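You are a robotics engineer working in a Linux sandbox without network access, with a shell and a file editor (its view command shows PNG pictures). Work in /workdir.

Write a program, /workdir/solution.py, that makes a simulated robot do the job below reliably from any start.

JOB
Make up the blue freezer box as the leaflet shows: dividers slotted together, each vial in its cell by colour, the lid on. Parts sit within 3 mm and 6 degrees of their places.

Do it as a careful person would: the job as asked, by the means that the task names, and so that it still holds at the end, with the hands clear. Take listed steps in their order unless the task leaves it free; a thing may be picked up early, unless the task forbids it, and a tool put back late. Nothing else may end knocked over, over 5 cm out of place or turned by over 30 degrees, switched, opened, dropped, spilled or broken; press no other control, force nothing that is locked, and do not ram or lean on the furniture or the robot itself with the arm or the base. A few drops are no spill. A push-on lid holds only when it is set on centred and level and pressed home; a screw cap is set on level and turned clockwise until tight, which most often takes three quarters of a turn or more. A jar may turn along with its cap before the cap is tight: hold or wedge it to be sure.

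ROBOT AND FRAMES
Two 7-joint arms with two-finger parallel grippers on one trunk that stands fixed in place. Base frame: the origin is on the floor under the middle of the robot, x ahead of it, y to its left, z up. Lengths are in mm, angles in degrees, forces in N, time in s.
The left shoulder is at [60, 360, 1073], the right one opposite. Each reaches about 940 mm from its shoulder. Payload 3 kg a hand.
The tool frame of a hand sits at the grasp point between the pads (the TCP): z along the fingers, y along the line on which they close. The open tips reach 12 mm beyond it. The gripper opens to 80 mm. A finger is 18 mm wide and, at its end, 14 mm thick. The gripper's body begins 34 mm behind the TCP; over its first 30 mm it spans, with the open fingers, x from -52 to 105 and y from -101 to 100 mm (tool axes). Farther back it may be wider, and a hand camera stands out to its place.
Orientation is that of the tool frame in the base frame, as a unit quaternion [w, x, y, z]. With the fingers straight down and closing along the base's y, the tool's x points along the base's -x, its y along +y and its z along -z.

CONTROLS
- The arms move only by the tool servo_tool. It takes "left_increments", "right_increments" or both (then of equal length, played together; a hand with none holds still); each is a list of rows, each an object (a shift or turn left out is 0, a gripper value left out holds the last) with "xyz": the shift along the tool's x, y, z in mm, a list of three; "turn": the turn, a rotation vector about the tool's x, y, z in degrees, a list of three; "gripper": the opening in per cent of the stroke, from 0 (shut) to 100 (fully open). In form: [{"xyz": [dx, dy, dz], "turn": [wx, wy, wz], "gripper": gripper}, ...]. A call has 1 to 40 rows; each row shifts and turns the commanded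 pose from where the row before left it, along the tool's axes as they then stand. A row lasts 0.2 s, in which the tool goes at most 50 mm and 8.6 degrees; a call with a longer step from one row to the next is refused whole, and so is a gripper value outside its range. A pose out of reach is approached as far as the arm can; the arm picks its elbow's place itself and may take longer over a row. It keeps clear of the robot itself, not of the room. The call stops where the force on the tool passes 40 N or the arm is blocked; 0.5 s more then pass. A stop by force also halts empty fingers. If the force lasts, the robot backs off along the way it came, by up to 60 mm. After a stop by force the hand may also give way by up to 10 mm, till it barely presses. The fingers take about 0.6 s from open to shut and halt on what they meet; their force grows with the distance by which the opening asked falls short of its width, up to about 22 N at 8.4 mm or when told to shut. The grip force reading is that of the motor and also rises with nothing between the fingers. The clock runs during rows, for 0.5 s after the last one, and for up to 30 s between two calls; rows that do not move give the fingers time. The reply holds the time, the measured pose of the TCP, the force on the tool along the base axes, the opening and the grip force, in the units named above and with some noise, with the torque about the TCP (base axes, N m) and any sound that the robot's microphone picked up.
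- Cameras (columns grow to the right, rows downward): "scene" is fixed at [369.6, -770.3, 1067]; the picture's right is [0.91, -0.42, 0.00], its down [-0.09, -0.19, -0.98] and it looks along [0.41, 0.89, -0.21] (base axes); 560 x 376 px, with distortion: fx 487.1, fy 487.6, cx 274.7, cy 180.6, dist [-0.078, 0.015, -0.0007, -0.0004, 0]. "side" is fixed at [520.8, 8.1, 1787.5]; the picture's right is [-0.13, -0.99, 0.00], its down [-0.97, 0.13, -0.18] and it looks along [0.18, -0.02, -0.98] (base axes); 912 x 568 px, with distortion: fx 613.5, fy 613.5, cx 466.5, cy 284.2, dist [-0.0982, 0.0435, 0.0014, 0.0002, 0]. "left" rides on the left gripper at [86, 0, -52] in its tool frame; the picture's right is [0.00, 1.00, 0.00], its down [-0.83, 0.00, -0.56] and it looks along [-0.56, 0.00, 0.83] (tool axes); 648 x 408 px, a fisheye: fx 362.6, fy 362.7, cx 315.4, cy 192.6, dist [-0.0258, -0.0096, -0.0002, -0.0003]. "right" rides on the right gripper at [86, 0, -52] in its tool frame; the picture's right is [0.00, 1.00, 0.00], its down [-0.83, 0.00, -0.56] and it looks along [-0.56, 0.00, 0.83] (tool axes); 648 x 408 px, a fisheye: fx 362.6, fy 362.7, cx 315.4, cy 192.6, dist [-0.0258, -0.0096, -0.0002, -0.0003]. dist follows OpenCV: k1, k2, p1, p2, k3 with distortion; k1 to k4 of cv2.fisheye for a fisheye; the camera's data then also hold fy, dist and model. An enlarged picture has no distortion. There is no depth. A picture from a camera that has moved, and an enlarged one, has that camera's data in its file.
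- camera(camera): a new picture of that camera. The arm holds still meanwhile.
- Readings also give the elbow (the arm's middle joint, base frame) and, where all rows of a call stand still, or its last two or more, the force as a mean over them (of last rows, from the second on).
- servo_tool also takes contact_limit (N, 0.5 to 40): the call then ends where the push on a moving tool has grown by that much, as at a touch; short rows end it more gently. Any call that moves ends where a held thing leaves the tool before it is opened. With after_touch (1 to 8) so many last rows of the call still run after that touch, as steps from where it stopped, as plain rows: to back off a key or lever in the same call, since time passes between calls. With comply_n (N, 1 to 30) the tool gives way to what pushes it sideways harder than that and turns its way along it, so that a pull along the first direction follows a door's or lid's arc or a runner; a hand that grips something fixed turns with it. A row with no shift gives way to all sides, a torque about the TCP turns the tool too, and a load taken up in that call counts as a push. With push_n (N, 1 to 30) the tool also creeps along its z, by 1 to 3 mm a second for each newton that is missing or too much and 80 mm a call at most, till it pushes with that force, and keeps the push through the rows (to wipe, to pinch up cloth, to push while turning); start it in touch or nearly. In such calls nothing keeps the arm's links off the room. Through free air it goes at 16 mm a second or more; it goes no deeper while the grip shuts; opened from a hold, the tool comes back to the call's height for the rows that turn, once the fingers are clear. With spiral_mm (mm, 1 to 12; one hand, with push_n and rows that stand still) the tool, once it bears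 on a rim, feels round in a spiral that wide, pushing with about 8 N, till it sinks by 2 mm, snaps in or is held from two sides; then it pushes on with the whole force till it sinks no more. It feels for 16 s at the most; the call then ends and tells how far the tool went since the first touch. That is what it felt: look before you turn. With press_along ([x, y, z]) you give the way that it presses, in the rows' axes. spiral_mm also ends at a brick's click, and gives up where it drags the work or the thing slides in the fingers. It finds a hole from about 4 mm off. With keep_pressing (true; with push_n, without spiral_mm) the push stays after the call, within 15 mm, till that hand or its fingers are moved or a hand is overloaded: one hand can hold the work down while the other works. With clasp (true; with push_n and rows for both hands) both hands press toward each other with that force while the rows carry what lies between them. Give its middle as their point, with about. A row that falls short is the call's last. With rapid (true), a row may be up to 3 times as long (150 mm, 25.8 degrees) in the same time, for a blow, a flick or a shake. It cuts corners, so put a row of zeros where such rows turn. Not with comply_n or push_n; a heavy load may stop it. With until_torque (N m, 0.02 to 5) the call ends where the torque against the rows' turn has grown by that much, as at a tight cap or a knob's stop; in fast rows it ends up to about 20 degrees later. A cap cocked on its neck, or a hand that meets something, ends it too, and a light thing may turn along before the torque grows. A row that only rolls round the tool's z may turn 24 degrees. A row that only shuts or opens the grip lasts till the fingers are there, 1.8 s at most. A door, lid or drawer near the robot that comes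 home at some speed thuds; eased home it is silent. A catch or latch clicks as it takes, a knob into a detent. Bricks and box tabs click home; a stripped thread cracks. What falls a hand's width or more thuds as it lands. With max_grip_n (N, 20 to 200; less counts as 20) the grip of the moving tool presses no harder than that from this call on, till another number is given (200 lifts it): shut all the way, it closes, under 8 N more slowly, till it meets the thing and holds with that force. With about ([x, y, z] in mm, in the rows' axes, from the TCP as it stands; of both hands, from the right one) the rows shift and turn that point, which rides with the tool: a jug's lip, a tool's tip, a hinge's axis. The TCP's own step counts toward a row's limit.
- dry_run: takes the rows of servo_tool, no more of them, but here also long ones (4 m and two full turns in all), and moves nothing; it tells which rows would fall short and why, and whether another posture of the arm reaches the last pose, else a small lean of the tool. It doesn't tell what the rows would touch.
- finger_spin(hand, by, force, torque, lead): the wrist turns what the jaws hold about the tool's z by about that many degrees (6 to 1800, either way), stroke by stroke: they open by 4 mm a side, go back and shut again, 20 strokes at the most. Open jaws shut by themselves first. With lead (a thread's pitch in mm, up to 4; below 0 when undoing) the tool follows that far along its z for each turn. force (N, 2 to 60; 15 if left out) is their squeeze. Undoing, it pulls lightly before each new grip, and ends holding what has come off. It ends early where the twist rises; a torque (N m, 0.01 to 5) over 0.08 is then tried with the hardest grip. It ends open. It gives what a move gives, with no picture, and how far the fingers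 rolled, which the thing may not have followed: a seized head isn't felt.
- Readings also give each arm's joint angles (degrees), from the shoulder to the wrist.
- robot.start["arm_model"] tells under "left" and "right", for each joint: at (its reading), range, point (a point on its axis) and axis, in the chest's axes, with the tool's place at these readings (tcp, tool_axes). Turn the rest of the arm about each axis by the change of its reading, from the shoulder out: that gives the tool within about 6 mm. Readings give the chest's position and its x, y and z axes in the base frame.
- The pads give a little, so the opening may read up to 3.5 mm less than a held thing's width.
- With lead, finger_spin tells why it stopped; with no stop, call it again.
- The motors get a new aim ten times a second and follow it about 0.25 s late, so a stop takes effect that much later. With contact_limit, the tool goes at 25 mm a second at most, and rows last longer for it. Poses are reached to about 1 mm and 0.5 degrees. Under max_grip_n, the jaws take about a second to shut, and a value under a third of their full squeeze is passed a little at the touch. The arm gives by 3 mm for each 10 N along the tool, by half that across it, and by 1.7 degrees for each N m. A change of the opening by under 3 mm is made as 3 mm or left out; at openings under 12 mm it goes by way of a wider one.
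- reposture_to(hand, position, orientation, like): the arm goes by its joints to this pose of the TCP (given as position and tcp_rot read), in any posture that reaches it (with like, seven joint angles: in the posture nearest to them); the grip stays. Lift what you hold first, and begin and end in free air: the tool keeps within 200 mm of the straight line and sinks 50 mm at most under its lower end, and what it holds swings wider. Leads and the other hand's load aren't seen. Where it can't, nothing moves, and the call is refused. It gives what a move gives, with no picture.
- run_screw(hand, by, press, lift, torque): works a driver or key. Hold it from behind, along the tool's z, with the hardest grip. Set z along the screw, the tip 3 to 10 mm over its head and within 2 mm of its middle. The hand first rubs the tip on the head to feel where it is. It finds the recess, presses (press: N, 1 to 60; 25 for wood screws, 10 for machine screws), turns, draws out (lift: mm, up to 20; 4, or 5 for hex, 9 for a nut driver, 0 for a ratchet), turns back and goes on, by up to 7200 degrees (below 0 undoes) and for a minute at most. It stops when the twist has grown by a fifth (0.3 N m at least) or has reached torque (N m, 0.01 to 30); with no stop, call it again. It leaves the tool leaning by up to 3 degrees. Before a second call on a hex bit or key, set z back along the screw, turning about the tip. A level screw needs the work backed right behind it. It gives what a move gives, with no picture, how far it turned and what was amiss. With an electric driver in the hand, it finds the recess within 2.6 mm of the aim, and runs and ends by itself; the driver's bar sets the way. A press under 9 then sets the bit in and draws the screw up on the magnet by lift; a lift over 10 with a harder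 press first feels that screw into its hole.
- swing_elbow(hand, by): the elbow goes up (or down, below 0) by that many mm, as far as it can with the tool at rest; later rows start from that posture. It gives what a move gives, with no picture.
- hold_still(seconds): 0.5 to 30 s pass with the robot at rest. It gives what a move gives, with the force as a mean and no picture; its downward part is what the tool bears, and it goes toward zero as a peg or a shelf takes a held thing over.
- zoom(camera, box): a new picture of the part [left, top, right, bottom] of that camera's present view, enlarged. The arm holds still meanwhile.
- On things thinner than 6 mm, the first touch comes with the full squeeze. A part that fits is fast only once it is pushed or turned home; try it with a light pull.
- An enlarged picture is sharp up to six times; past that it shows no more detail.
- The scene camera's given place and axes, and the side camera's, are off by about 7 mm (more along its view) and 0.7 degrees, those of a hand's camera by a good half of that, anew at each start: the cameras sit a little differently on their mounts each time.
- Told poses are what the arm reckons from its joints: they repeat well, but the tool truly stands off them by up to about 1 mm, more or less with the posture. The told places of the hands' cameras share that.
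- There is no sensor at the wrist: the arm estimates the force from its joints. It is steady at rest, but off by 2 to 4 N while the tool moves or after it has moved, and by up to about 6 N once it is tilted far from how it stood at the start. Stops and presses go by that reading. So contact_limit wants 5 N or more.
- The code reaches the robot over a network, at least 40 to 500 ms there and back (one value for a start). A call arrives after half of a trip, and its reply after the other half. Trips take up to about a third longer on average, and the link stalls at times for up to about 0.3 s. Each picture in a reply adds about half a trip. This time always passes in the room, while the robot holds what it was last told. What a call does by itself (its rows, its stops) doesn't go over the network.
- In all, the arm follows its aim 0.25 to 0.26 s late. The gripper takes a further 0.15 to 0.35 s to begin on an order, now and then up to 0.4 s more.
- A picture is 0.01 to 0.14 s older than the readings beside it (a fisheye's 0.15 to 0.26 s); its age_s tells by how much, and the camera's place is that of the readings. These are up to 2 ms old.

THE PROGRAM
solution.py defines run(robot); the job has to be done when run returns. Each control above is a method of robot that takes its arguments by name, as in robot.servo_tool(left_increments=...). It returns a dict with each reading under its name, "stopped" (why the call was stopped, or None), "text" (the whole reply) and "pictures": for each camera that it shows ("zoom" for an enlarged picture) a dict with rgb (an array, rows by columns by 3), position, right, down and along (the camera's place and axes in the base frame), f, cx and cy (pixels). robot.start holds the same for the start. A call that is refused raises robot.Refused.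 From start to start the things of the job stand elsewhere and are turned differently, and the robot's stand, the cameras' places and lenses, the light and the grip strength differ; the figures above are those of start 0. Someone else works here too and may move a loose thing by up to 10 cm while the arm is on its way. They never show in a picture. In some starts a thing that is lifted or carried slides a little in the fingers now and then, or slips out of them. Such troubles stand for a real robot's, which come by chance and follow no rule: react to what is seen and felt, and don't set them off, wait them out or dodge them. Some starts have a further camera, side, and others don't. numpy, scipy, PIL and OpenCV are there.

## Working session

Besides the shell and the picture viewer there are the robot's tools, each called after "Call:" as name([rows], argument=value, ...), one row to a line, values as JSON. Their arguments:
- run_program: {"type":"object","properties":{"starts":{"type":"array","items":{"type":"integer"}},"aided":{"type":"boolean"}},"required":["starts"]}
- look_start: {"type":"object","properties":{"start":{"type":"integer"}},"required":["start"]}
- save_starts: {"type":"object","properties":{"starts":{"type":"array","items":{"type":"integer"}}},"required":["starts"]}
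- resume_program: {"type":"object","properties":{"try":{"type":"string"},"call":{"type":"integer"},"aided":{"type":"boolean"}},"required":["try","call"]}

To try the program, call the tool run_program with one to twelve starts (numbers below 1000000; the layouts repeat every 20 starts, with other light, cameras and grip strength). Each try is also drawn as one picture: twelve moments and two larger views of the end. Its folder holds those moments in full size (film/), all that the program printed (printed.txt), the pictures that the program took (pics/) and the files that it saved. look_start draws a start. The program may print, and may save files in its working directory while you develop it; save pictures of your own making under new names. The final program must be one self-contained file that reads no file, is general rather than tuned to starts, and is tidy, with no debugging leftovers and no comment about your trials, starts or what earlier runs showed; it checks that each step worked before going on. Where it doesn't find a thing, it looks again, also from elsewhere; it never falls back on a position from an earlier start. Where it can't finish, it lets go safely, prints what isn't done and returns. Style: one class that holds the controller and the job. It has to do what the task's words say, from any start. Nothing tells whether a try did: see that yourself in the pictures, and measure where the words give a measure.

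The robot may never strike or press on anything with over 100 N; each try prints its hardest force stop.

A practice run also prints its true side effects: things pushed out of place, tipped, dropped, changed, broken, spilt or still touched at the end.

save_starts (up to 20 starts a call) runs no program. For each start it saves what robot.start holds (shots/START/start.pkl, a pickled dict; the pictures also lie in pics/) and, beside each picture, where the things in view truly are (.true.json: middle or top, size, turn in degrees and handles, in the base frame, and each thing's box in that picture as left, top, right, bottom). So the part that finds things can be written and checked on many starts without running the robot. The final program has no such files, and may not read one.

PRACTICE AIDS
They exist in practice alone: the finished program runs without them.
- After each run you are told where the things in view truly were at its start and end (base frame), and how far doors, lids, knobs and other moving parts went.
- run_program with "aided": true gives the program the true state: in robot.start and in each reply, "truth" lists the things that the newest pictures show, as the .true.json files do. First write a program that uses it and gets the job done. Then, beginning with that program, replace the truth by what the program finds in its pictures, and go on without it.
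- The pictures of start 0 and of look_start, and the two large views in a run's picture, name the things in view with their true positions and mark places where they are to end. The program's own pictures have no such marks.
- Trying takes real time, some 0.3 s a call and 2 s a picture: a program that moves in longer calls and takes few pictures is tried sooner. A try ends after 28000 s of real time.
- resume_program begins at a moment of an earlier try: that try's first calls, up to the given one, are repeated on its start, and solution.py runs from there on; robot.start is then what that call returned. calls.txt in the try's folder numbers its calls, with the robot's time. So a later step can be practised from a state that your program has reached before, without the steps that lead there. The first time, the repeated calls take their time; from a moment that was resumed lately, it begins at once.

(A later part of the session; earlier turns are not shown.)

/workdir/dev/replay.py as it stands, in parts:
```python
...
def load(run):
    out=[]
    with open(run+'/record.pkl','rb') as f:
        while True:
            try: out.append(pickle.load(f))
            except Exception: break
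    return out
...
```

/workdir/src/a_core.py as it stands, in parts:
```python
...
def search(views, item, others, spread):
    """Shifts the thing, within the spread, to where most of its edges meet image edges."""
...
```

```bash
cd /workdir; sed -n '622,720p' runs/018_start70/log.txt | grep -v "fit look_at_box\|take_stock" | cut -c1-165 | head -48; OLD=1 QUIET=1 COLS=3 FULL=1 python3 dev/replay.py 018_start70 566 600 "measure_load|set_in"
```

```text
   [573] t=788.5 servo left [796.9, 129.2, 910.5] w 16.1 F [-1.4, 0.6, -4.3]  
   [574] t=795.0 servo left [428.9, 415.2, 1070.1] w 16.1 F [-2.4, -1.1, -0.8]  
   [575] t=797.1 repos right [738.1, 48.5, 971.7] w 79.8 F [-0.5, -1.0, -1.1]  
   [578] t=799.8 repos right [711.6, 78.1, 972.1] w 79.8 F [-0.6, 0.5, 1.9]  
   [581] t=802.4 repos right [694.6, 112.2, 971.1] w 79.8 F [-0.4, -0.8, 1.0]  
   [583] UNKNOWN red vial at (796.0, 129.0, 841.0) tilt 0 off 57
   [584] t=837.0 repos right [429.7, -414.0, 1071.0] w 79.8 F [0.7, 0.2, -0.3]  
   [585] t=842.5 servo left [707.6, 151.5, 911.0] w 16.1 F [-3.5, 1.2, -1.8]  
   [586] t=843.9 servo left [707.7, 150.6, 845.4] w 16.1 F [-3.1, -0.7, -0.3]  
   [587] t=847.7 servo left [707.1, 151.2, 800.5] w 16.1 F [-3.9, -0.2, 2.5] {'contact_limit': 7} 
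   [588] t=849.5 servo left [707.0, 151.3, 800.5] w 28.0 F [-3.3, -0.5, -1.1]  
   [589] t=851.4 servo left [707.2, 151.5, 838.1] w 28.0 F [-0.3, -0.6, -4.0]  
   [590] t=853.0 servo left [707.9, 151.6, 929.7] w 28.0 F [-2.4, -1.1, -1.9]  
   [591] t=854.0 servo left [707.9, 151.5, 929.5] w 28.0 F [-2.8, -1.3, -1.4]  
   [592] t=856.0 repos left [706.1, 149.4, 930.8] w 28.0 F [1.7, -0.7, -2.1]  
   [593] t=857.4 servo left [706.3, 149.1, 860.9] w 28.0 F [-1.1, 0.5, -0.8]  
   [595] fit pick red vial n=1 q=0.76 at [706.32 150.84 740.43] yaw -24.2 lean 0.3 d [-1.05  1.32  0.01] [ 0.03 -0.28  0.  ]
   [596] t=860.0 servo left [705.8, 150.3, 820.2] w 28.0 F [0.6, -1.5, -1.9]  
   [597] t=862.4 servo left [706.0, 150.7, 800.3] w 28.0 F [-0.2, -1.2, -0.7] {'contact_limit': 10} 
   [598] t=863.8 servo left [706.0, 150.7, 800.4] w 16.1 F [-0.1, -1.2, -0.5]  
   [599] t=865.7 servo left [706.0, 151.1, 829.9] w 16.1 F [-1.2, -1.6, -2.3]  
   [600] t=867.4 servo left [706.1, 151.2, 910.7] w 16.1 F [-2.7, -2.2, -2.5]  
   [601] t=869.2 servo left [794.8, 127.2, 910.6] w 16.1 F [-1.5, -1.6, -1.3]  
   [602] t=870.0 servo left [796.0, 126.7, 904.2] w 16.1 F [-1.4, -0.8, -0.4]  
   [603] t=872.5 repos right [659.2, -39.4, 985.4] w 79.8 F [-0.6, 0.4, 1.7]  
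   [606] fit follow_box  box n=2 q=0.87 at [818.82 150.37 762.43] yaw -90.1 lean 0.0 d [-1.08  0.34  0.01] [-0.   -0.    0.08]
   [606] fit measure_load red vial n=2 q=0.76 at [795.43 126.97 844.94] yaw -0.3 lean 0.1 d [-0.14  0.31  0.26] [-0.11 -0.05  0.  ]
   [607] t=876.5 servo left [796.3, 127.3, 870.1] w 16.1 F [-1.8, -0.8, 0.3] {'contact_limit': 12} 
   [610] fit follow_box  box n=2 q=0.83 at [819.15 150.57 762.19] yaw -90.1 lean 0.0 d [-0.2   0.33 -0.24] [-0.    0.   -0.01]
   [610] fit measure_load red vial n=2 q=0.75 at [796.04 128.02 810.43] yaw -0.3 lean 1.5 d [ 1.04 -0.14 -0.93] [0.83 1.18 0.  ]
   [611] t=879.8 servo left [795.4, 127.8, 868.3] w 16.1 F [0.5, -1.2, -0.9] {'contact_limit': 10} 
   [612] t=880.9 servo left [795.3, 127.9, 865.8] w 16.1 F [-0.3, -1.4, -0.3] {'contact_limit': 10} 
   [613] t=881.9 servo left [796.5, 127.8, 863.1] w 16.1 F [0.1, -2.1, 0.6] {'contact_limit': 10} 
   [614] t=885.5 servo left [795.3, 127.5, 825.6] w 16.1 F [-1.6, 0.6, -0.8] {'contact_limit': 10} 
   [615] t=886.5 servo left [795.5, 128.2, 822.4] w 16.1 F [-1.8, -0.5, 0.6] {'contact_limit': 10} 
   [616] t=888.0 servo left [795.4, 128.5, 821.4] w 28.3 F [-1.7, 0.2, -1.0]  
   [617] t=890.0 servo left [795.6, 128.2, 902.8] w 28.3 F [-1.1, -3.2, 0.0]  
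   [620] fit follow_box  box n=2 q=0.85 at [818.97 150.51 762.17] yaw -90.1 lean 0.0 d [ 0.06 -0.18 -0.02] [-0.01  0.    0.01]
   [620] fit set_in red vial n=2 q=0.75 at [796.29 127.97 762.1 ] yaw -0.1 lean 0.2 d [-0.38 -0.11 -0.06] [ 0.05 -0.23 -0.  ]
   [621] t=893.3 servo left [795.1, 128.4, 930.0] w 28.3 F [-2.4, -1.0, -2.2]  
   [622] t=896.5 repos left [429.0, 414.6, 1070.7] w 28.3 F [1.1, -1.8, -1.4]  
   [623] t=898.0 servo right [659.3, -40.0, 985.5] w 53.9 F [-1.6, 1.7, 0.2]  
   [624] t=900.3 repos right [865.3, -45.4, 931.2] w 53.9 F [-1.4, 0.8, 2.2]  
   [625] t=901.8 servo right [866.1, -45.4, 863.8] w 53.9 F [-2.6, 0.8, 1.4]  
   [627] fit pick blue lid n=1 q=0.60 at [865.56 -43.16 751.48] yaw -79.2 lean 0.1 d [-2.14  0.01  0.49] [-1.13  0.29  0.17]
   [628] t=904.2 servo right [865.2, -43.4, 838.4] w 53.9 F [-0.3, 1.3, 2.9]  
   [629] t=906.4 servo right [865.2, -43.1, 818.0] w 53.9 F [-2.0, 0.5, 3.0] {'contact_limit': 10} 
   [630] t=908.4 servo right [865.3, -43.2, 818.1] w 43.4 F [-2.7, 1.8, 3.0]  
```

View /tmp/m.png

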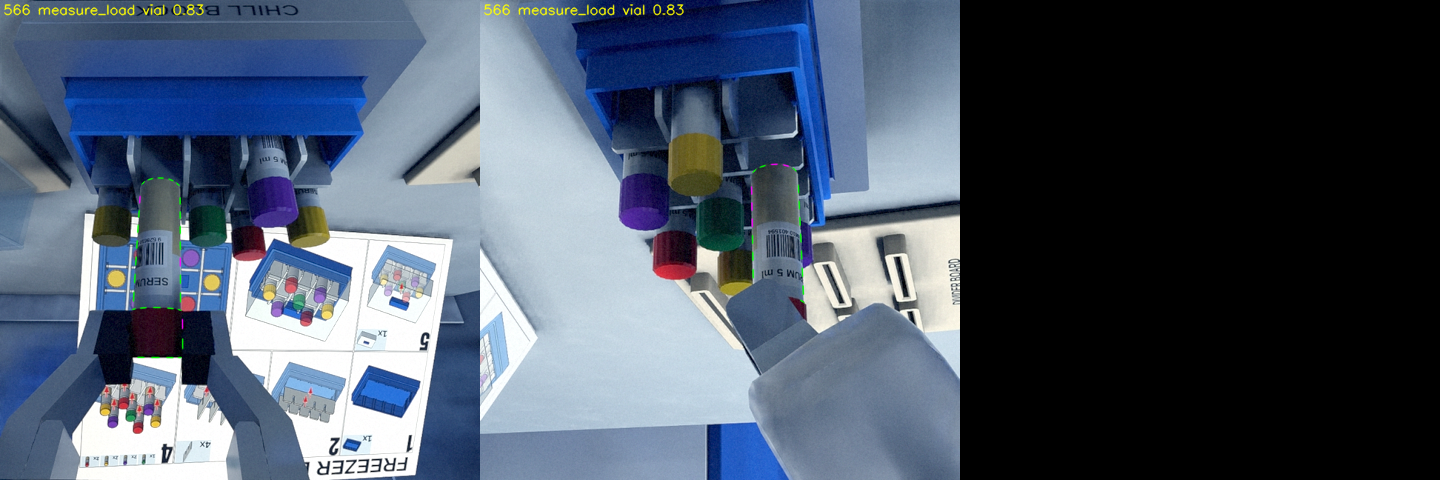

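```bash
cd /workdir; python3 - <<'E'
import glob,re,collections
C=collections.Counter()
for f in sorted(glob.glob('runs/01[678]_*/log.txt')):
    L=open(f).read().split('\n'); kind=None
    for i,l in enumerate(L):
        m=re.search(r'fit measure_load (\w*) ([\w ]+) n=',l)
        if m: kind=m.group(2); est=l
        if 'stopped in row' in l and kind:
            m=re.search(r'servo (\w+) \[(.*?)\] w (\S+) F \[(.*?)\] (\{.*?\})',l)
            if not m: continue
            w=float(m.group(3)); z=float(m.group(2).split(',')[2])
            box=[x for x in L[:i] if 'fit follow_box' in x]
            b=re.search(r'at \[(.*?)\]',box[-1]).group(1).split() if box else None
            e=re.search(r'at \[(.*?)\]',est).group(1).split()
            print(f[5:16],kind,m.group(1),m.group(2),'w',w,'F',m.group(4),m.group(5)[17:-1],'| rel',[round(float(a)-float(c),1) for a,c in zip(e,b)] if b else '')
E
```

```text
016_start40 long divider left 780.0, -0.7, 833.1 w 1.9 F -3.5, 0.1, 2.9  10 | rel [10.6, -0.7, 39.4]
016_start40 long divider left 779.0, -2.0, 830.3 w 1.9 F -1.8, 0.1, 0.5  10 | rel [11.8, 0.7, 38.2]
016_start40 long divider left 779.7, -1.1, 833.7 w 1.9 F -1.3, 0.2, 1.3  13 | rel [11.4, -0.6, 39.7]
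016_start40 long divider left 779.7, -1.5, 829.7 w 1.9 F -0.7, -0.1, 2.7  16 | rel [10.8, 0.1, 38.2]
016_start40 long divider left 778.8, -0.3, 832.2 w 1.9 F -1.1, 0.6, 0.9  10 | rel [10.8, -0.8, 38.9]
016_start40 long divider left 778.6, -1.3, 830.2 w 1.9 F -0.9, 0.3, 2.0  10 | rel [11.0, 1.4, 39.7]
016_start40 long divider left 779.5, -0.6, 829.5 w 1.9 F -1.3, 1.4, 0.0  13 | rel [11.6, -0.1, 38.7]
016_start40 long divider left 779.6, -1.2, 825.4 w 1.9 F -1.1, -1.1, 2.7  16 | rel [10.1, 1.6, 39.1]
016_start40 long divider left 779.2, 1.8, 831.8 w 1.9 F -0.7, 0.8, 0.7  10 | rel [9.8, -0.1, 39.2]
016_start40 long divider left 779.7, 2.2, 831.0 w 1.9 F -0.7, 0.5, 2.5  10 | rel [10.5, 0.3, 39.0]
016_start40 long divider left 780.1, 2.3, 830.9 w 1.9 F -0.3, 2.1, 2.5  13 | rel [11.2, 0.5, 38.0]
016_start40 long divider left 779.6, 1.2, 828.7 w 1.8 F -0.9, -0.5, 0.1  16 | rel [10.7, 0.4, 38.4]
016_start40 long divider left 780.5, 1.1, 819.9 w 1.7 F -1.7, 0.8, 2.3  10 | rel [11.7, 1.3, 38.1]
016_start40 long divider left 777.9, 1.6, 829.7 w 1.7 F -1.2, -0.3, 4.3  10 | rel [13.4, 1.3, 38.8]
016_start40 long divider left 777.7, 2.0, 829.8 w 1.7 F 0.9, -1.3, 2.3  13 | rel [11.7, 0.0, 38.7]
016_start40 long divider left 778.3, 3.0, 831.3 w 1.8 F -0.1, -0.9, 1.0  16 | rel [10.6, -0.3, 38.7]
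016_start40 long divider left 778.2, 1.6, 829.7 w 1.7 F -0.7, -0.3, 3.9  10 | rel [12.4, 1.8, 38.4]
016_start40 long divider left 778.6, 3.2, 831.1 w 1.7 F -1.1, -0.1, 2.4  10 | rel [10.4, -0.6, 39.2]
016_start40 long divider left 778.9, 2.9, 830.3 w 1.7 F -0.4, -0.8, 3.8  13 | rel [11.2, 0.4, 38.6]
016_start40 long divider left 778.2, 1.5, 829.6 w 1.7 F -1.6, -0.9, 3.3  16 | rel [11.0, 1.2, 38.5]
016_start40 long divider left 778.1, 1.6, 829.4 w 1.7 F -1.6, 0.0, 1.8  10 | rel [12.5, 1.1, 37.5]
016_start40 long divider left 778.2, 2.0, 830.3 w 1.7 F 0.7, -0.9, 2.1  10 | rel [11.8, 1.5, 38.3]
016_start40 long divider left 778.8, 2.9, 831.2 w 1.8 F -0.8, -0.5, 1.3  13 | rel [9.8, -0.5, 39.1]
016_start40 long divider left 777.8, 1.5, 829.2 w 1.7 F -0.4, -2.8, 2.7  16 | rel [11.2, 0.3, 38.2]
016_start40 long divider left 778.1, 3.4, 830.6 w 1.7 F -0.2, -0.2, 1.4  10 | rel [11.3, 0.7, 38.1]
016_start40 long divider left 777.9, 1.3, 830.5 w 1.7 F -0.7, -2.0, 0.1  10 | rel [11.5, 2.1, 37.9]
016_start40 long divider left 777.8, 0.8, 829.5 w 1.7 F -0.5, -1.3, 3.1  13 | rel [11.6, -0.1, 38.9]
016_start40 long divider left 778.3, 0.8, 829.0 w 1.7 F 0.9, -1.5, 2.5  16 | rel [11.0, -0.3, 38.3]
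016_start40 long divider left 779.3, 2.8, 829.8 w 1.7 F -0.4, -0.2, 1.7  10 | rel [11.4, -0.1, 37.5]
016_start40 long divider left 778.5, 2.1, 831.0 w 1.7 F 0.5, -0.8, 1.2  10 | rel [10.5, -0.7, 38.3]
016_start40 long divider left 778.8, 0.7, 829.3 w 1.7 F -0.8, -0.1, 3.0  13 | rel [11.3, 0.6, 38.4]
016_start40 long divider left 778.6, 2.2, 830.4 w 1.7 F -1.3, -1.1, 2.4  16 | rel [10.5, -1.2, 38.7]
016_start40 long divider left 778.2, 2.2, 831.1 w 1.7 F -0.6, -1.0, 1.1  10 | rel [11.4, -0.2, 38.6]
016_start40 long divider left 778.2, 1.3, 829.7 w 1.7 F -1.6, -1.7, 1.6  10 | rel [11.0, 0.5, 38.4]
016_start40 long divider left 778.2, 1.8, 830.4 w 1.7 F -2.3, -1.6, 5.8  13 | rel [11.2, -0.1, 37.6]
016_start40 long divider left 778.6, 1.3, 830.0 w 1.7 F -0.9, -0.9, 2.6  16 | rel [11.0, 1.8, 38.2]
016_start40 long divider left 777.4, 1.3, 829.6 w 1.7 F 0.5, -1.4, 1.5  10 | rel [11.8, 0.6, 37.6]
016_start40 long divider left 778.1, 3.5, 830.6 w 1.7 F -0.7, -1.1, 1.8  10 | rel [10.2, -1.0, 38.7]
016_start40 long divider left 778.3, 2.8, 830.9 w 1.7 F -0.9, 0.1, 1.1  13 | rel [10.4, 0.4, 38.4]
016_start40 long divider left 777.5, 1.2, 829.6 w 1.7 F -0.4, -1.8, 2.5  16 | rel [12.0, 1.5, 37.8]
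016_start40 long divider left 778.3, 2.0, 830.2 w 1.7 F 0.3, -0.8, 1.5  10 | rel [11.1, 0.6, 37.8]
016_start40 long divider left 778.3, 1.9, 829.6 w 1.8 F -0.4, -0.6, 0.6  10 | rel [11.4, 0.8, 38.1]
016_start40 long divider left 778.1, 1.7, 829.5 w 1.8 F -0.3, -0.2, 1.9  13 | rel [10.9, 0.2, 38.5]
016_start40 long divider left 777.4, 1.8, 829.0 w 1.7 F -1.6, -2.3, 2.4  16 | rel [10.7, -0.2, 38.0]
016_start40 long divider left 777.7, 2.1, 829.7 w 1.7 F -0.8, -1.8, 2.8  10 | rel [10.8, 0.9, 38.8]
016_start40 long divider left 778.1, 3.3, 830.8 w 1.7 F -0.7, -0.7, 1.6  10 | rel [11.1, 0.9, 38.2]
016_start40 long divider left 777.7, 1.5, 829.3 w 1.8 F -0.7, -1.0, 2.8  13 | rel [11.4, 1.0, 38.6]
016_start40 long divider left 778.5, 1.9, 829.5 w 1.7 F -0.2, 1.5, 4.2  16 | rel [11.2, -0.2, 39.0]
016_start40 long divider left 778.6, 1.9, 829.9 w 1.7 F 0.7, 0.2, 4.3  10 | rel [11.8, 1.1, 37.6]
016_start40 long divider left 778.3, 2.3, 830.1 w 1.7 F 0.0, -1.8, 3.5  10 | rel [10.0, -0.3, 39.3]
016_start40 long divider left 779.8, 3.0, 830.0 w 1.7 F 0.7, -0.7, 0.8  13 | rel [10.5, 1.3, 38.9]
016_start40 long divider left 778.8, 2.5, 830.9 w 1.7 F 0.1, -0.6, 2.6  16 | rel [10.5, -1.0, 38.8]
016_start40 long divider left 778.2, 1.8, 829.3 w 1.7 F -0.1, -1.2, 1.9  10 | rel [11.4, 1.0, 38.5]
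016_start40 long divider left 778.7, 2.0, 830.0 w 1.7 F -1.2, 0.9, 1.3  10 | rel [11.8, 0.3, 38.3]
016_start40 long divider left 778.8, 3.7, 830.3 w 1.7 F -0.6, -0.2, 1.4  13 | rel [10.4, -0.7, 39.2]
016_start40 long divider left 778.2, 1.8, 830.1 w 1.7 F -0.8, -0.4, 0.8  16 | rel [11.5, 1.7, 38.1]
016_start40 long divider left 778.5, 4.0, 830.1 w 1.7 F -0.8, 0.4, 3.2  10 | rel [10.4, 0.6, 38.9]
016_start40 long divider left 778.4, 3.3, 831.1 w 1.7 F -0.1, -0.7, 4.6  10 | rel [11.5, 0.9, 38.6]
016_start40 long divider left 777.9, 2.0, 829.5 w 1.7 F -0.9, -1.1, 1.8  13 | rel [11.3, 0.8, 38.2]
016_start40 long divider left 778.6, 2.1, 829.4 w 1.7 F -0.5, -2.5, 4.2  16 | rel [11.5, 0.5, 38.0]
016_start41 short divider left 601.4, 191.8, 765.5 w 74.6 F -0.4, 0.3, 0.4  6 | rel [-1.8, -32.2, 48.4]
016_start42 short divider left 623.8, 108.1, 754.1 w 74.4 F -0.8, 1.1, 1.0  6 | rel [0.5, -33.1, 48.8]
016_start44 short divider left 669.4, 88.2, 835.3 w 1.4 F 1.3, 2.4, 0.9  10 | rel [-0.1, -11.3, 48.9]
016_start44 short divider left 668.5, 87.8, 836.4 w 1.4 F -0.2, 2.4, 0.2  10 | rel [-0.2, -11.0, 48.6]
016_start44 short divider left 668.2, 109.9, 831.1 w 1.6 F 0.9, 2.3, -0.3  10 | rel [-0.7, 11.5, 49.1]
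016_start44 short divider left 692.1, 206.9, 754.2 w 74.1 F 1.1, 0.8, 2.6  6 | rel [-0.3, -34.1, 49.3]
016_start44 short divider right 640.7, 133.7, 830.5 w 1.6 F 0.2, -3.0, 3.4  10 | rel [0.3, 33.2, 48.9]
016_start44 short divider right 641.3, 134.1, 830.5 w 1.6 F 0.3, 0.0, 3.6  10 | rel [0.4, 33.3, 48.3]
016_start44 short divider right 640.4, 133.6, 830.3 w 1.6 F 1.0, -3.4, 4.8  13 | rel [0.2, 33.3, 48.6]
016_start44 short divider right 642.6, 133.8, 829.9 w 1.9 F -1.2, -0.1, 2.6  10 | rel [0.2, 33.0, 49.4]
016_start44 short divider right 642.4, 133.7, 829.7 w 1.9 F -0.9, -0.9, 3.0  10 | rel [1.0, 32.8, 48.2]
016_start44 short divider right 642.5, 133.3, 829.4 w 1.9 F -1.2, -0.4, 2.8  13 | rel [1.2, 33.3, 48.3]
016_start46 short divider left 667.7, 33.4, 828.7 w 1.5 F -2.4, -0.6, 3.3  10 | rel [-0.5, 33.4, 49.2]
016_start46 short divider left 668.5, 34.0, 828.1 w 1.5 F 0.2, 0.4, 0.7  10 | rel [0.9, 34.3, 48.4]
016_start49 short divider left 718.8, -39.9, 829.7 w 1.6 F -0.4, 0.1, 0.6  10 | rel [0.4, 11.4, 49.0]
016_start49 short divider left 717.3, -17.1, 828.9 w 1.6 F 0.8, -0.1, 2.0  10 | rel [-0.2, 33.6, 49.5]
016_start50 long divider left 828.9, 174.9, 826.8 w 1.8 F 0.5, -1.2, 2.6  10 | rel [11.6, 0.4, 38.4]
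016_start50 long divider left 828.5, 174.6, 826.3 w 1.8 F 0.1, -0.3, 2.4  10 | rel [11.7, -1.0, 39.5]
016_start50 long divider left 829.7, 174.8, 826.5 w 1.8 F 1.1, -2.8, 2.3  13 | rel [10.5, -0.3, 39.2]
016_start50 long divider left 829.2, 175.2, 826.1 w 1.8 F -0.2, -1.9, 1.8  16 | rel [11.4, 0.1, 38.5]
016_start50 long divider left 829.3, 174.8, 826.2 w 1.8 F 0.0, -1.0, 2.8  10 | rel [11.0, 0.5, 38.7]
016_start50 long divider left 829.1, 174.7, 826.1 w 1.8 F 0.1, -1.9, 2.6  10 | rel [11.0, -0.2, 39.1]
016_start50 long divider left 829.3, 174.6, 826.0 w 1.8 F 0.3, 0.8, 1.8  13 | rel [11.4, -0.4, 38.8]
016_start50 long divider left 828.7, 174.4, 826.0 w 1.8 F -1.2, -1.9, 4.6  16 | rel [11.0, -0.5, 39.0]
016_start50 long divider left 828.5, 174.4, 826.0 w 1.8 F 1.6, -1.8, 1.3  10 | rel [11.5, -0.0, 38.2]
016_start50 long divider left 829.1, 174.3, 826.1 w 1.8 F 0.2, -1.9, 1.5  10 | rel [10.5, 0.4, 38.7]
016_start50 long divider left 829.5, 174.9, 826.0 w 1.8 F -0.3, -1.8, 2.2  13 | rel [11.1, -0.2, 38.8]
016_start50 long divider left 829.9, 174.7, 825.9 w 1.8 F -0.4, -1.7, 4.0  16 | rel [11.3, -0.1, 38.7]
016_start50 long divider left 829.3, 174.9, 825.5 w 1.8 F 0.3, -0.4, 2.9  10 | rel [10.4, -0.2, 38.4]
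016_start50 long divider left 828.7, 174.2, 825.6 w 1.8 F -1.1, -0.3, 2.4  10 | rel [11.4, -0.1, 38.5]
016_start50 long divider left 829.6, 174.3, 825.8 w 1.8 F -1.0, -1.3, 3.2  13 | rel [10.7, -0.4, 38.7]
016_start50 long divider left 829.7, 175.8, 825.3 w 1.8 F -0.1, -0.2, 2.1  16 | rel [11.6, 0.2, 39.1]
016_start50 long divider left 829.4, 173.8, 825.5 w 1.8 F -0.1, -1.8, 3.1  10 | rel [11.5, -1.2, 38.0]
016_start50 long divider left 828.9, 174.1, 825.4 w 1.8 F -1.2, -0.9, 2.6  10 | rel [11.1, 0.1, 39.0]
016_start50 long divider left 829.7, 173.9, 825.5 w 1.8 F -0.2, -2.6, 1.5  13 | rel [11.0, -1.0, 39.0]
016_start50 long divider left 829.8, 174.4, 825.6 w 1.8 F 1.1, -2.6, 0.1  16 | rel [11.4, -0.2, 38.4]
016_start50 long divider left 829.2, 174.0, 825.6 w 1.8 F -0.4, -3.6, 1.0  10 | rel [10.7, 0.1, 38.5]
016_start50 long divider left 829.6, 174.5, 825.4 w 1.8 F 0.2, -0.5, 2.5  10 | rel [10.2, 0.4, 38.7]
016_start50 long divider left 829.8, 173.7, 825.6 w 1.8 F -0.9, -0.2, 4.2  13 | rel [11.1, -0.2, 38.8]
016_start50 long divider left 829.6, 174.0, 825.8 w 1.8 F 0.3, -1.1, -0.3  16 | rel [11.9, -0.6, 38.4]
016_start50 long divider left 829.4, 174.5, 825.3 w 1.8 F -1.6, -3.0, 1.5  10 | rel [10.2, -0.6, 39.6]
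016_start50 long divider left 829.2, 173.9, 825.5 w 1.8 F -0.6, -0.6, 2.3  10 | rel [11.1, 0.0, 38.2]
016_start50 long divider left 829.6, 174.0, 825.7 w 1.8 F 0.6, -1.8, 2.5  13 | rel [11.2, -0.8, 38.1]
016_start50 long divider left 829.5, 174.0, 825.4 w 1.8 F -2.3, -2.0, 2.1  16 | rel [10.2, 0.1, 38.7]
016_start50 long divider left 829.1, 174.4, 825.5 w 1.8 F -0.4, -1.7, 1.9  10 | rel [11.9, 0.1, 38.3]
016_start50 long divider left 829.1, 174.2, 825.3 w 1.8 F 0.4, -0.9, 2.8  10 | rel [11.1, -0.1, 38.4]
016_start50 long divider left 829.2, 174.2, 825.7 w 1.8 F -0.5, -2.2, 2.4  13 | rel [10.8, 1.0, 38.4]
016_start50 long divider left 828.4, 174.1, 825.3 w 1.8 F 0.4, -1.0, 3.0  16 | rel [11.6, 0.2, 38.3]
016_start50 long divider left 828.6, 174.1, 825.4 w 1.8 F 1.2, -2.8, 1.1  10 | rel [11.2, 0.0, 37.9]
016_start50 long divider left 828.5, 174.6, 825.5 w 1.8 F -1.6, -2.0, 3.3  10 | rel [11.7, -1.0, 39.1]
016_start50 long divider left 828.9, 174.6, 825.5 w 1.8 F -0.2, -1.3, 3.1  13 | rel [10.4, -0.2, 38.8]
016_start50 long divider left 828.8, 174.1, 825.4 w 1.8 F -0.4, -0.1, 3.3  16 | rel [11.5, 0.4, 38.5]
016_start50 long divider left 829.2, 173.9, 825.7 w 1.8 F 0.4, -1.3, 1.7  10 | rel [11.2, -0.7, 38.2]
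016_start50 long divider left 828.4, 174.1, 825.3 w 1.8 F -0.3, -1.6, 2.7  10 | rel [11.8, 0.0, 38.4]
016_start50 long divider left 828.7, 174.3, 825.4 w 1.8 F 0.9, -1.4, 1.4  13 | rel [11.1, -0.2, 38.7]
016_start50 long divider left 829.1, 174.2, 825.6 w 1.8 F -0.2, -1.7, 3.0  16 | rel [10.5, 0.1, 38.2]
016_start50 long divider left 828.4, 174.0, 825.2 w 1.8 F -1.3, -1.5, 3.4  10 | rel [11.3, 0.7, 38.7]
016_start50 long divider left 828.4, 174.3, 825.6 w 1.8 F 1.3, -1.2, 1.6  10 | rel [11.3, 0.0, 39.1]
016_start50 long divider left 828.5, 174.1, 825.6 w 1.8 F -0.8, -0.4, 1.3  13 | rel [11.1, -0.2, 39.1]
016_start50 long divider left 829.5, 173.8, 825.7 w 1.8 F 0.2, -2.5, 1.0  16 | rel [11.5, -0.9, 38.2]
016_start50 long divider left 829.4, 174.8, 825.6 w 1.8 F -1.5, -2.2, 1.2  10 | rel [10.7, -1.1, 38.7]
016_start50 long divider left 828.9, 173.6, 825.5 w 1.8 F 0.4, -1.5, 1.6  10 | rel [11.4, 0.5, 38.4]
016_start50 long divider left 829.1, 173.9, 825.6 w 1.8 F -0.7, -2.4, 1.3  13 | rel [11.2, 0.1, 38.4]
016_start50 long divider left 829.1, 173.7, 825.5 w 1.8 F -0.7, -2.2, -0.2  16 | rel [10.5, 0.0, 38.6]
016_start51 long divider left 779.2, 101.5, 826.1 w 1.6 F 0.5, 0.3, -1.1  10 | rel [11.1, -0.3, 38.2]
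016_start51 long divider left 779.2, 102.3, 827.0 w 2.0 F 0.9, 0.4, -0.8  10 | rel [11.2, 0.5, 39.0]
016_start51 long divider left 779.5, 103.0, 826.3 w 2.0 F 0.8, -0.9, -1.9  13 | rel [11.1, 0.9, 38.7]
016_start51 long divider left 779.0, 102.1, 825.7 w 2.0 F 0.5, 0.0, -0.9  16 | rel [11.4, 1.3, 39.0]
016_start51 long divider left 778.7, 102.2, 825.5 w 2.0 F -0.4, -0.1, -1.1  10 | rel [11.3, 0.1, 38.5]
016_start51 long divider left 778.6, 102.0, 825.5 w 2.0 F -1.4, -1.8, 0.2  10 | rel [10.6, 0.1, 38.9]
016_start51 long divider left 778.4, 102.0, 825.4 w 2.0 F -0.1, -0.6, -0.1  13 | rel [10.9, 0.0, 38.8]
016_start51 long divider left 778.7, 101.9, 825.8 w 2.0 F 1.0, 1.6, 0.0  16 | rel [10.7, -0.5, 38.9]
016_start51 long divider left 779.4, 102.1, 830.1 w 2.0 F -0.9, -0.8, -2.0  10 | rel [11.0, 0.2, 39.0]
016_start51 long divider left 778.9, 102.1, 825.7 w 2.0 F -0.6, 0.6, -2.3  10 | rel [11.1, 0.1, 38.7]
016_start51 long divider left 778.5, 102.4, 825.8 w 2.0 F 0.2, 1.3, 0.1  13 | rel [11.3, -0.1, 38.7]
016_start51 long divider left 780.0, 102.1, 825.8 w 2.0 F -2.0, 0.5, -0.8  16 | rel [11.2, -1.3, 38.8]
016_start51 long divider left 779.0, 102.1, 826.1 w 2.0 F 0.0, 0.4, 0.3  10 | rel [11.3, -0.1, 38.5]
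016_start51 long divider left 779.2, 102.9, 830.7 w 1.6 F -0.4, 0.6, -0.5  10 | rel [11.6, 0.2, 38.4]
016_start51 long divider left 780.1, 102.9, 830.4 w 1.6 F 0.3, 0.1, 0.6  13 | rel [10.3, -0.8, 38.9]
016_start51 long divider left 779.6, 102.2, 830.4 w 1.6 F 0.2, -0.3, -2.2  16 | rel [11.2, 0.5, 39.0]
016_start51 long divider left 779.3, 102.9, 834.4 w 2.0 F -0.8, 0.3, -1.0  10 | rel [10.5, 0.0, 39.0]
016_start51 long divider left 779.1, 102.5, 829.8 w 1.6 F 0.3, 1.4, -2.8  10 | rel [10.6, 0.0, 39.3]
016_start51 long divider left 780.6, 103.7, 830.1 w 2.0 F 0.9, 1.3, -1.6  13 | rel [10.6, -0.3, 39.1]
016_start51 long divider left 780.5, 104.0, 829.9 w 2.0 F -1.1, -0.5, -0.4  16 | rel [10.7, -0.2, 39.3]
016_start51 long divider left 780.4, 103.8, 830.0 w 2.0 F -1.3, 1.7, -0.6  10 | rel [11.1, -0.1, 38.5]
016_start51 long divider left 780.4, 104.5, 834.3 w 1.6 F -1.1, -0.8, -2.6  10 | rel [12.3, 0.2, 38.6]
016_start51 long divider left 780.4, 104.3, 829.3 w 2.0 F -0.3, 2.0, -1.7  13 | rel [11.4, -0.1, 39.3]
016_start51 long divider left 779.9, 104.2, 829.5 w 2.0 F -1.2, 0.0, -0.1  16 | rel [10.6, -0.6, 38.8]
016_start51 long divider left 780.0, 103.4, 829.5 w 1.6 F -0.8, 2.4, -1.6  10 | rel [10.9, -0.5, 38.1]
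016_start51 long divider left 779.6, 103.9, 829.3 w 1.6 F -0.3, 0.9, -0.1  10 | rel [11.0, 0.1, 39.0]
016_start51 long divider left 779.0, 103.7, 829.3 w 2.0 F 0.2, 0.7, -1.1  13 | rel [10.6, 0.5, 38.6]
016_start51 long divider left 780.0, 103.7, 829.0 w 2.0 F -0.3, 0.7, -1.7  16 | rel [11.2, -0.1, 38.6]
016_start51 long divider left 779.5, 103.0, 829.2 w 1.6 F 0.0, -1.7, -1.5  10 | rel [11.9, 0.6, 38.9]
016_start51 long divider left 779.4, 103.5, 829.1 w 1.6 F -1.0, -0.3, -1.0  10 | rel [10.5, 0.0, 39.1]
016_start51 long divider left 778.8, 103.1, 828.9 w 1.6 F -0.7, -0.6, -0.4  13 | rel [11.7, -0.0, 39.0]
016_start51 long divider left 779.9, 103.2, 829.0 w 2.0 F -0.3, 0.9, -2.0  16 | rel [10.1, -0.5, 38.8]
016_start51 long divider left 779.4, 102.8, 829.0 w 1.6 F 0.7, -0.2, -0.1  10 | rel [12.4, 0.4, 39.0]
016_start51 long divider left 780.0, 102.7, 828.8 w 1.6 F 0.1, 0.0, -2.1  10 | rel [11.1, 0.1, 39.1]
016_start51 long divider left 780.0, 102.6, 828.8 w 2.0 F -1.0, 1.8, 0.3  13 | rel [10.8, 0.0, 39.2]
016_start51 long divider left 779.9, 102.9, 828.5 w 2.0 F -0.8, -0.3, -0.9  16 | rel [10.1, -0.4, 38.9]
016_start51 long divider left 780.0, 102.8, 828.9 w 1.6 F 0.7, -0.1, -0.8  10 | rel [11.0, 0.6, 39.1]
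016_start51 long divider left 779.5, 102.9, 828.8 w 1.6 F -1.2, 0.6, -0.5  10 | rel [10.9, 0.1, 39.3]
016_start51 long divider left 779.9, 103.1, 828.6 w 1.6 F -0.3, 0.5, -2.1  13 | rel [11.4, -0.1, 38.4]
016_start51 long divider left 779.9, 103.0, 828.5 w 2.0 F 0.0, -0.1, -0.8  16 | rel [10.5, -0.3, 38.6]
016_start51 long divider left 779.7, 103.3, 828.6 w 1.6 F 0.8, -1.0, -1.6  10 | rel [11.7, 0.2, 38.5]
016_start51 long divider left 779.7, 103.8, 828.4 w 1.6 F 2.5, -0.2, -2.4  10 | rel [10.7, -0.5, 38.8]
016_start51 long divider left 779.5, 103.9, 828.4 w 1.6 F 1.1, 0.7, -0.8  13 | rel [10.7, -0.8, 39.3]
016_start51 long divider left 779.7, 103.5, 828.1 w 1.6 F -0.2, 0.9, -1.7  16 | rel [11.8, 0.2, 39.4]
016_start51 long divider left 779.9, 103.9, 828.6 w 1.6 F 0.8, -0.7, -1.4  10 | rel [11.1, -1.0, 38.7]
016_start51 long divider left 779.3, 103.8, 828.2 w 1.6 F -0.1, 0.9, -2.5  10 | rel [11.1, -0.4, 38.4]
016_start51 long divider left 779.1, 103.5, 828.3 w 1.6 F -0.8, 1.1, 1.5  13 | rel [11.0, -1.1, 38.9]
016_start51 long divider left 779.3, 102.7, 828.1 w 1.6 F 0.7, 1.1, -1.6  16 | rel [11.1, 0.6, 38.6]
016_start51 long divider left 656.4, 54.2, 787.7 w 1.6 F 0.1, 0.1, -2.1  7 | rel [11.1, 0.6, 38.6]
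016_start54 short divider left 718.7, 10.2, 830.3 w 1.6 F -0.4, 1.5, -0.5  10 | rel [-0.0, 11.4, 48.7]
017_start60 short divider left 767.4, -35.0, 831.2 w 1.5 F -0.4, 0.2, 1.4  10 | rel [-0.2, -33.9, 49.3]
017_start60 short divider left 767.7, -35.1, 831.0 w 1.5 F -1.5, 1.1, 0.5  10 | rel [-1.9, -33.1, 48.1]
017_start65 short divider right 643.5, 68.0, 834.1 w 1.6 F -1.1, 1.1, 5.4  10 | rel [-0.3, -33.5, 48.9]
017_start65 short divider left 724.1, 234.4, 755.1 w 74.0 F -0.2, -1.4, 2.2  6 | rel [-0.6, -33.9, 48.0]
017_start65 short divider left 552.6, 101.9, 757.4 w 14.6 F -0.9, -0.3, 0.1  7 | rel [0.2, 34.1, 49.6]
017_start66 short divider right 668.4, -9.6, 830.7 w 1.7 F -0.6, -0.1, 0.3  10 | rel [0.2, -11.2, 48.4]
017_start66 short divider left 553.9, 2.4, 756.1 w 14.9 F -0.5, 1.8, 0.6  7 | rel [0.3, 34.5, 48.9]
017_start68 short divider left 765.9, -62.2, 829.8 w 1.7 F -0.9, 0.8, 0.2  10 | rel [-0.2, -11.0, 48.2]
017_start69 short divider right 717.0, -60.0, 831.9 w 1.6 F 0.9, -0.1, -0.3  10 | rel [-0.2, -11.5, 48.4]
017_start69 short divider left 717.4, -39.5, 830.0 w 1.6 F -0.6, 0.1, 1.9  10 | rel [0.3, 11.2, 49.1]
017_start69 short divider left 718.1, -39.9, 831.5 w 1.6 F -0.7, -0.2, 3.8  10 | rel [-0.2, 11.7, 48.1]
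017_start69 short divider left 716.7, -84.5, 830.9 w 1.6 F -0.7, 0.8, 1.1  10 | rel [-0.2, -34.0, 48.7]
017_start71 short divider left 653.1, 101.4, 757.5 w 14.7 F -2.6, 0.6, 0.5  7 | rel [-0.0, 34.3, 48.9]
017_start71 lid right 772.4, 98.6, 858.3 w 43.5 F 2.0, 0.9, -1.5  10 | rel [-0.7, 0.2, 38.9]
017_start72 short divider left 769.1, 115.0, 829.5 w 1.4 F -0.1, 2.0, 2.4  10 | rel [-0.4, -34.0, 49.4]
017_start72 lid left 768.6, 150.9, 857.6 w 43.5 F -0.1, -1.1, -1.5  10 | rel [0.4, 0.4, 39.2]
017_start73 short divider left 669.1, 10.2, 832.0 w 1.7 F -0.8, 0.6, 0.1  10 | rel [0.3, 11.0, 49.3]
017_start73 short divider left 666.5, 32.5, 830.3 w 1.7 F 0.0, 1.1, 0.8  10 | rel [0.3, 33.4, 49.3]
017_start75 long divider left 656.2, 52.4, 825.5 w 1.4 F 0.6, -0.7, -0.4  10 | rel [-11.8, -1.0, 38.4]
017_start75 long divider left 657.0, 51.9, 826.2 w 1.4 F -1.6, 0.1, 1.7  10 | rel [-11.5, 0.7, 38.4]
018_start61 short divider left 616.8, 60.4, 829.6 w 1.6 F -0.7, 0.9, 1.3  10 | rel [0.2, 11.4, 48.7]
018_start61 short divider left 617.7, 60.0, 831.4 w 1.6 F -1.4, -0.3, 1.4  10 | rel [-0.5, 11.8, 48.6]
018_start61 short divider left 518.9, 221.0, 971.5 w 0.0 F 0.3, 0.2, 0.4  12 | rel [-0.0, 11.6, 48.5]
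018_start62 short divider left 718.5, 132.8, 829.4 w 1.5 F -0.3, 1.0, -1.5  10 | rel [-0.2, 34.1, 48.9]
018_start63 short divider left 690.8, 232.7, 763.4 w 74.8 F 0.4, 0.6, 1.2  6 | rel [-1.0, -32.0, 48.3]
018_start63 short divider left 814.4, 353.6, 754.1 w 50.0 F 0.6, 0.6, -0.2  6 | rel [-1.0, -32.0, 48.3]
018_start63 short divider left 689.9, 231.3, 763.7 w 74.0 F 0.0, -1.0, 0.3  6 | rel [-1.6, -32.1, 48.5]
018_start63 short divider left 690.0, 231.2, 762.1 w 74.0 F 0.5, -0.5, 0.6  6 | rel [-1.3, -34.4, 48.9]
018_start70 short divider left 818.7, 138.5, 830.9 w 1.8 F -2.2, -1.8, 1.0  10 | rel [-0.4, -11.5, 48.6]
018_start70 short divider left 819.6, 138.0, 832.6 w 1.8 F -0.4, -1.0, 1.1  10 | rel [-1.5, -11.3, 48.4]
018_start70 vial right 707.6, 100.5, 808.3 w 43.4 F -0.7, 0.3, 1.8  7 | rel [-22.9, -22.5, 48.3]
018_start78 short divider left 817.2, 38.6, 834.3 w 1.8 F -1.8, 0.9, 2.9  10 | rel [0.2, -12.0, 49.4]
018_start78 short divider left 817.0, 39.3, 833.9 w 1.8 F -0.8, 0.8, 2.1  10 | rel [-0.4, -11.5, 48.3]
018_start95 short divider left 668.2, 16.5, 832.5 w 1.8 F 0.7, 0.8, 0.6  10 | rel [0.7, -33.6, 49.2]
018_start98 short divider left 818.6, 82.4, 831.1 w 1.6 F -0.6, -0.5, 3.2  10 | rel [0.1, 33.7, 49.3]
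018_start98 short divider left 818.3, 81.8, 833.3 w 1.6 F -1.7, 0.2, 2.1  10 | rel [0.1, 34.4, 48.6]
018_start98 short divider left 817.3, 81.6, 831.2 w 1.6 F 1.5, 0.5, 5.1  13 | rel [-0.7, 34.2, 48.7]
018_start98 short divider left 817.5, 82.1, 830.9 w 1.6 F 0.2, 0.7, 2.2  16 | rel [-0.2, 33.7, 47.1]
```

```bash
cd /workdir; ls shots | head -30; ls shots/10 shots/10/pics; python3 - <<'E'
import json,glob
for s in (0,10,3):
    for f in glob.glob(f'/workdir/shots/{s}/pics/*scene*.true.json'):
        d=json.load(open(f)); 
        T=d if isinstance(d,list) else d.get('things',d)
        print(s,[(t['name'],t.get('centre') or t.get('top'),t.get('size')) for t in T if not any(k in t['name'] for k in('vial','divider'))])
E
```

```text
0
1
10
11
12
13
14
15
16
17
18
19
2
3
4
5
6
7
8
9
shots/10:
pics
start.pkl

shots/10/pics:
000_left.json
000_left.png
000_left.true.json
000_right.json
000_right.png
000_right.true.json
000_scene.json
000_scene.png
000_scene.true.json
000_side.json
000_side.png
000_side.true.json
0 [('box lid', [807.0, -219.0, 783.0], [123.0, 78.0, 66.0])]
10 [('box lid', [867.0, -42.0, 783.0], [123.0, 78.0, 66.0])]
3 [('box lid', [850.0, -280.0, 783.0], [123.0, 78.0, 66.0]), ('freezer box', [818.0, -50.0, 775.0], [122.0, 77.0, 34.0])]
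```

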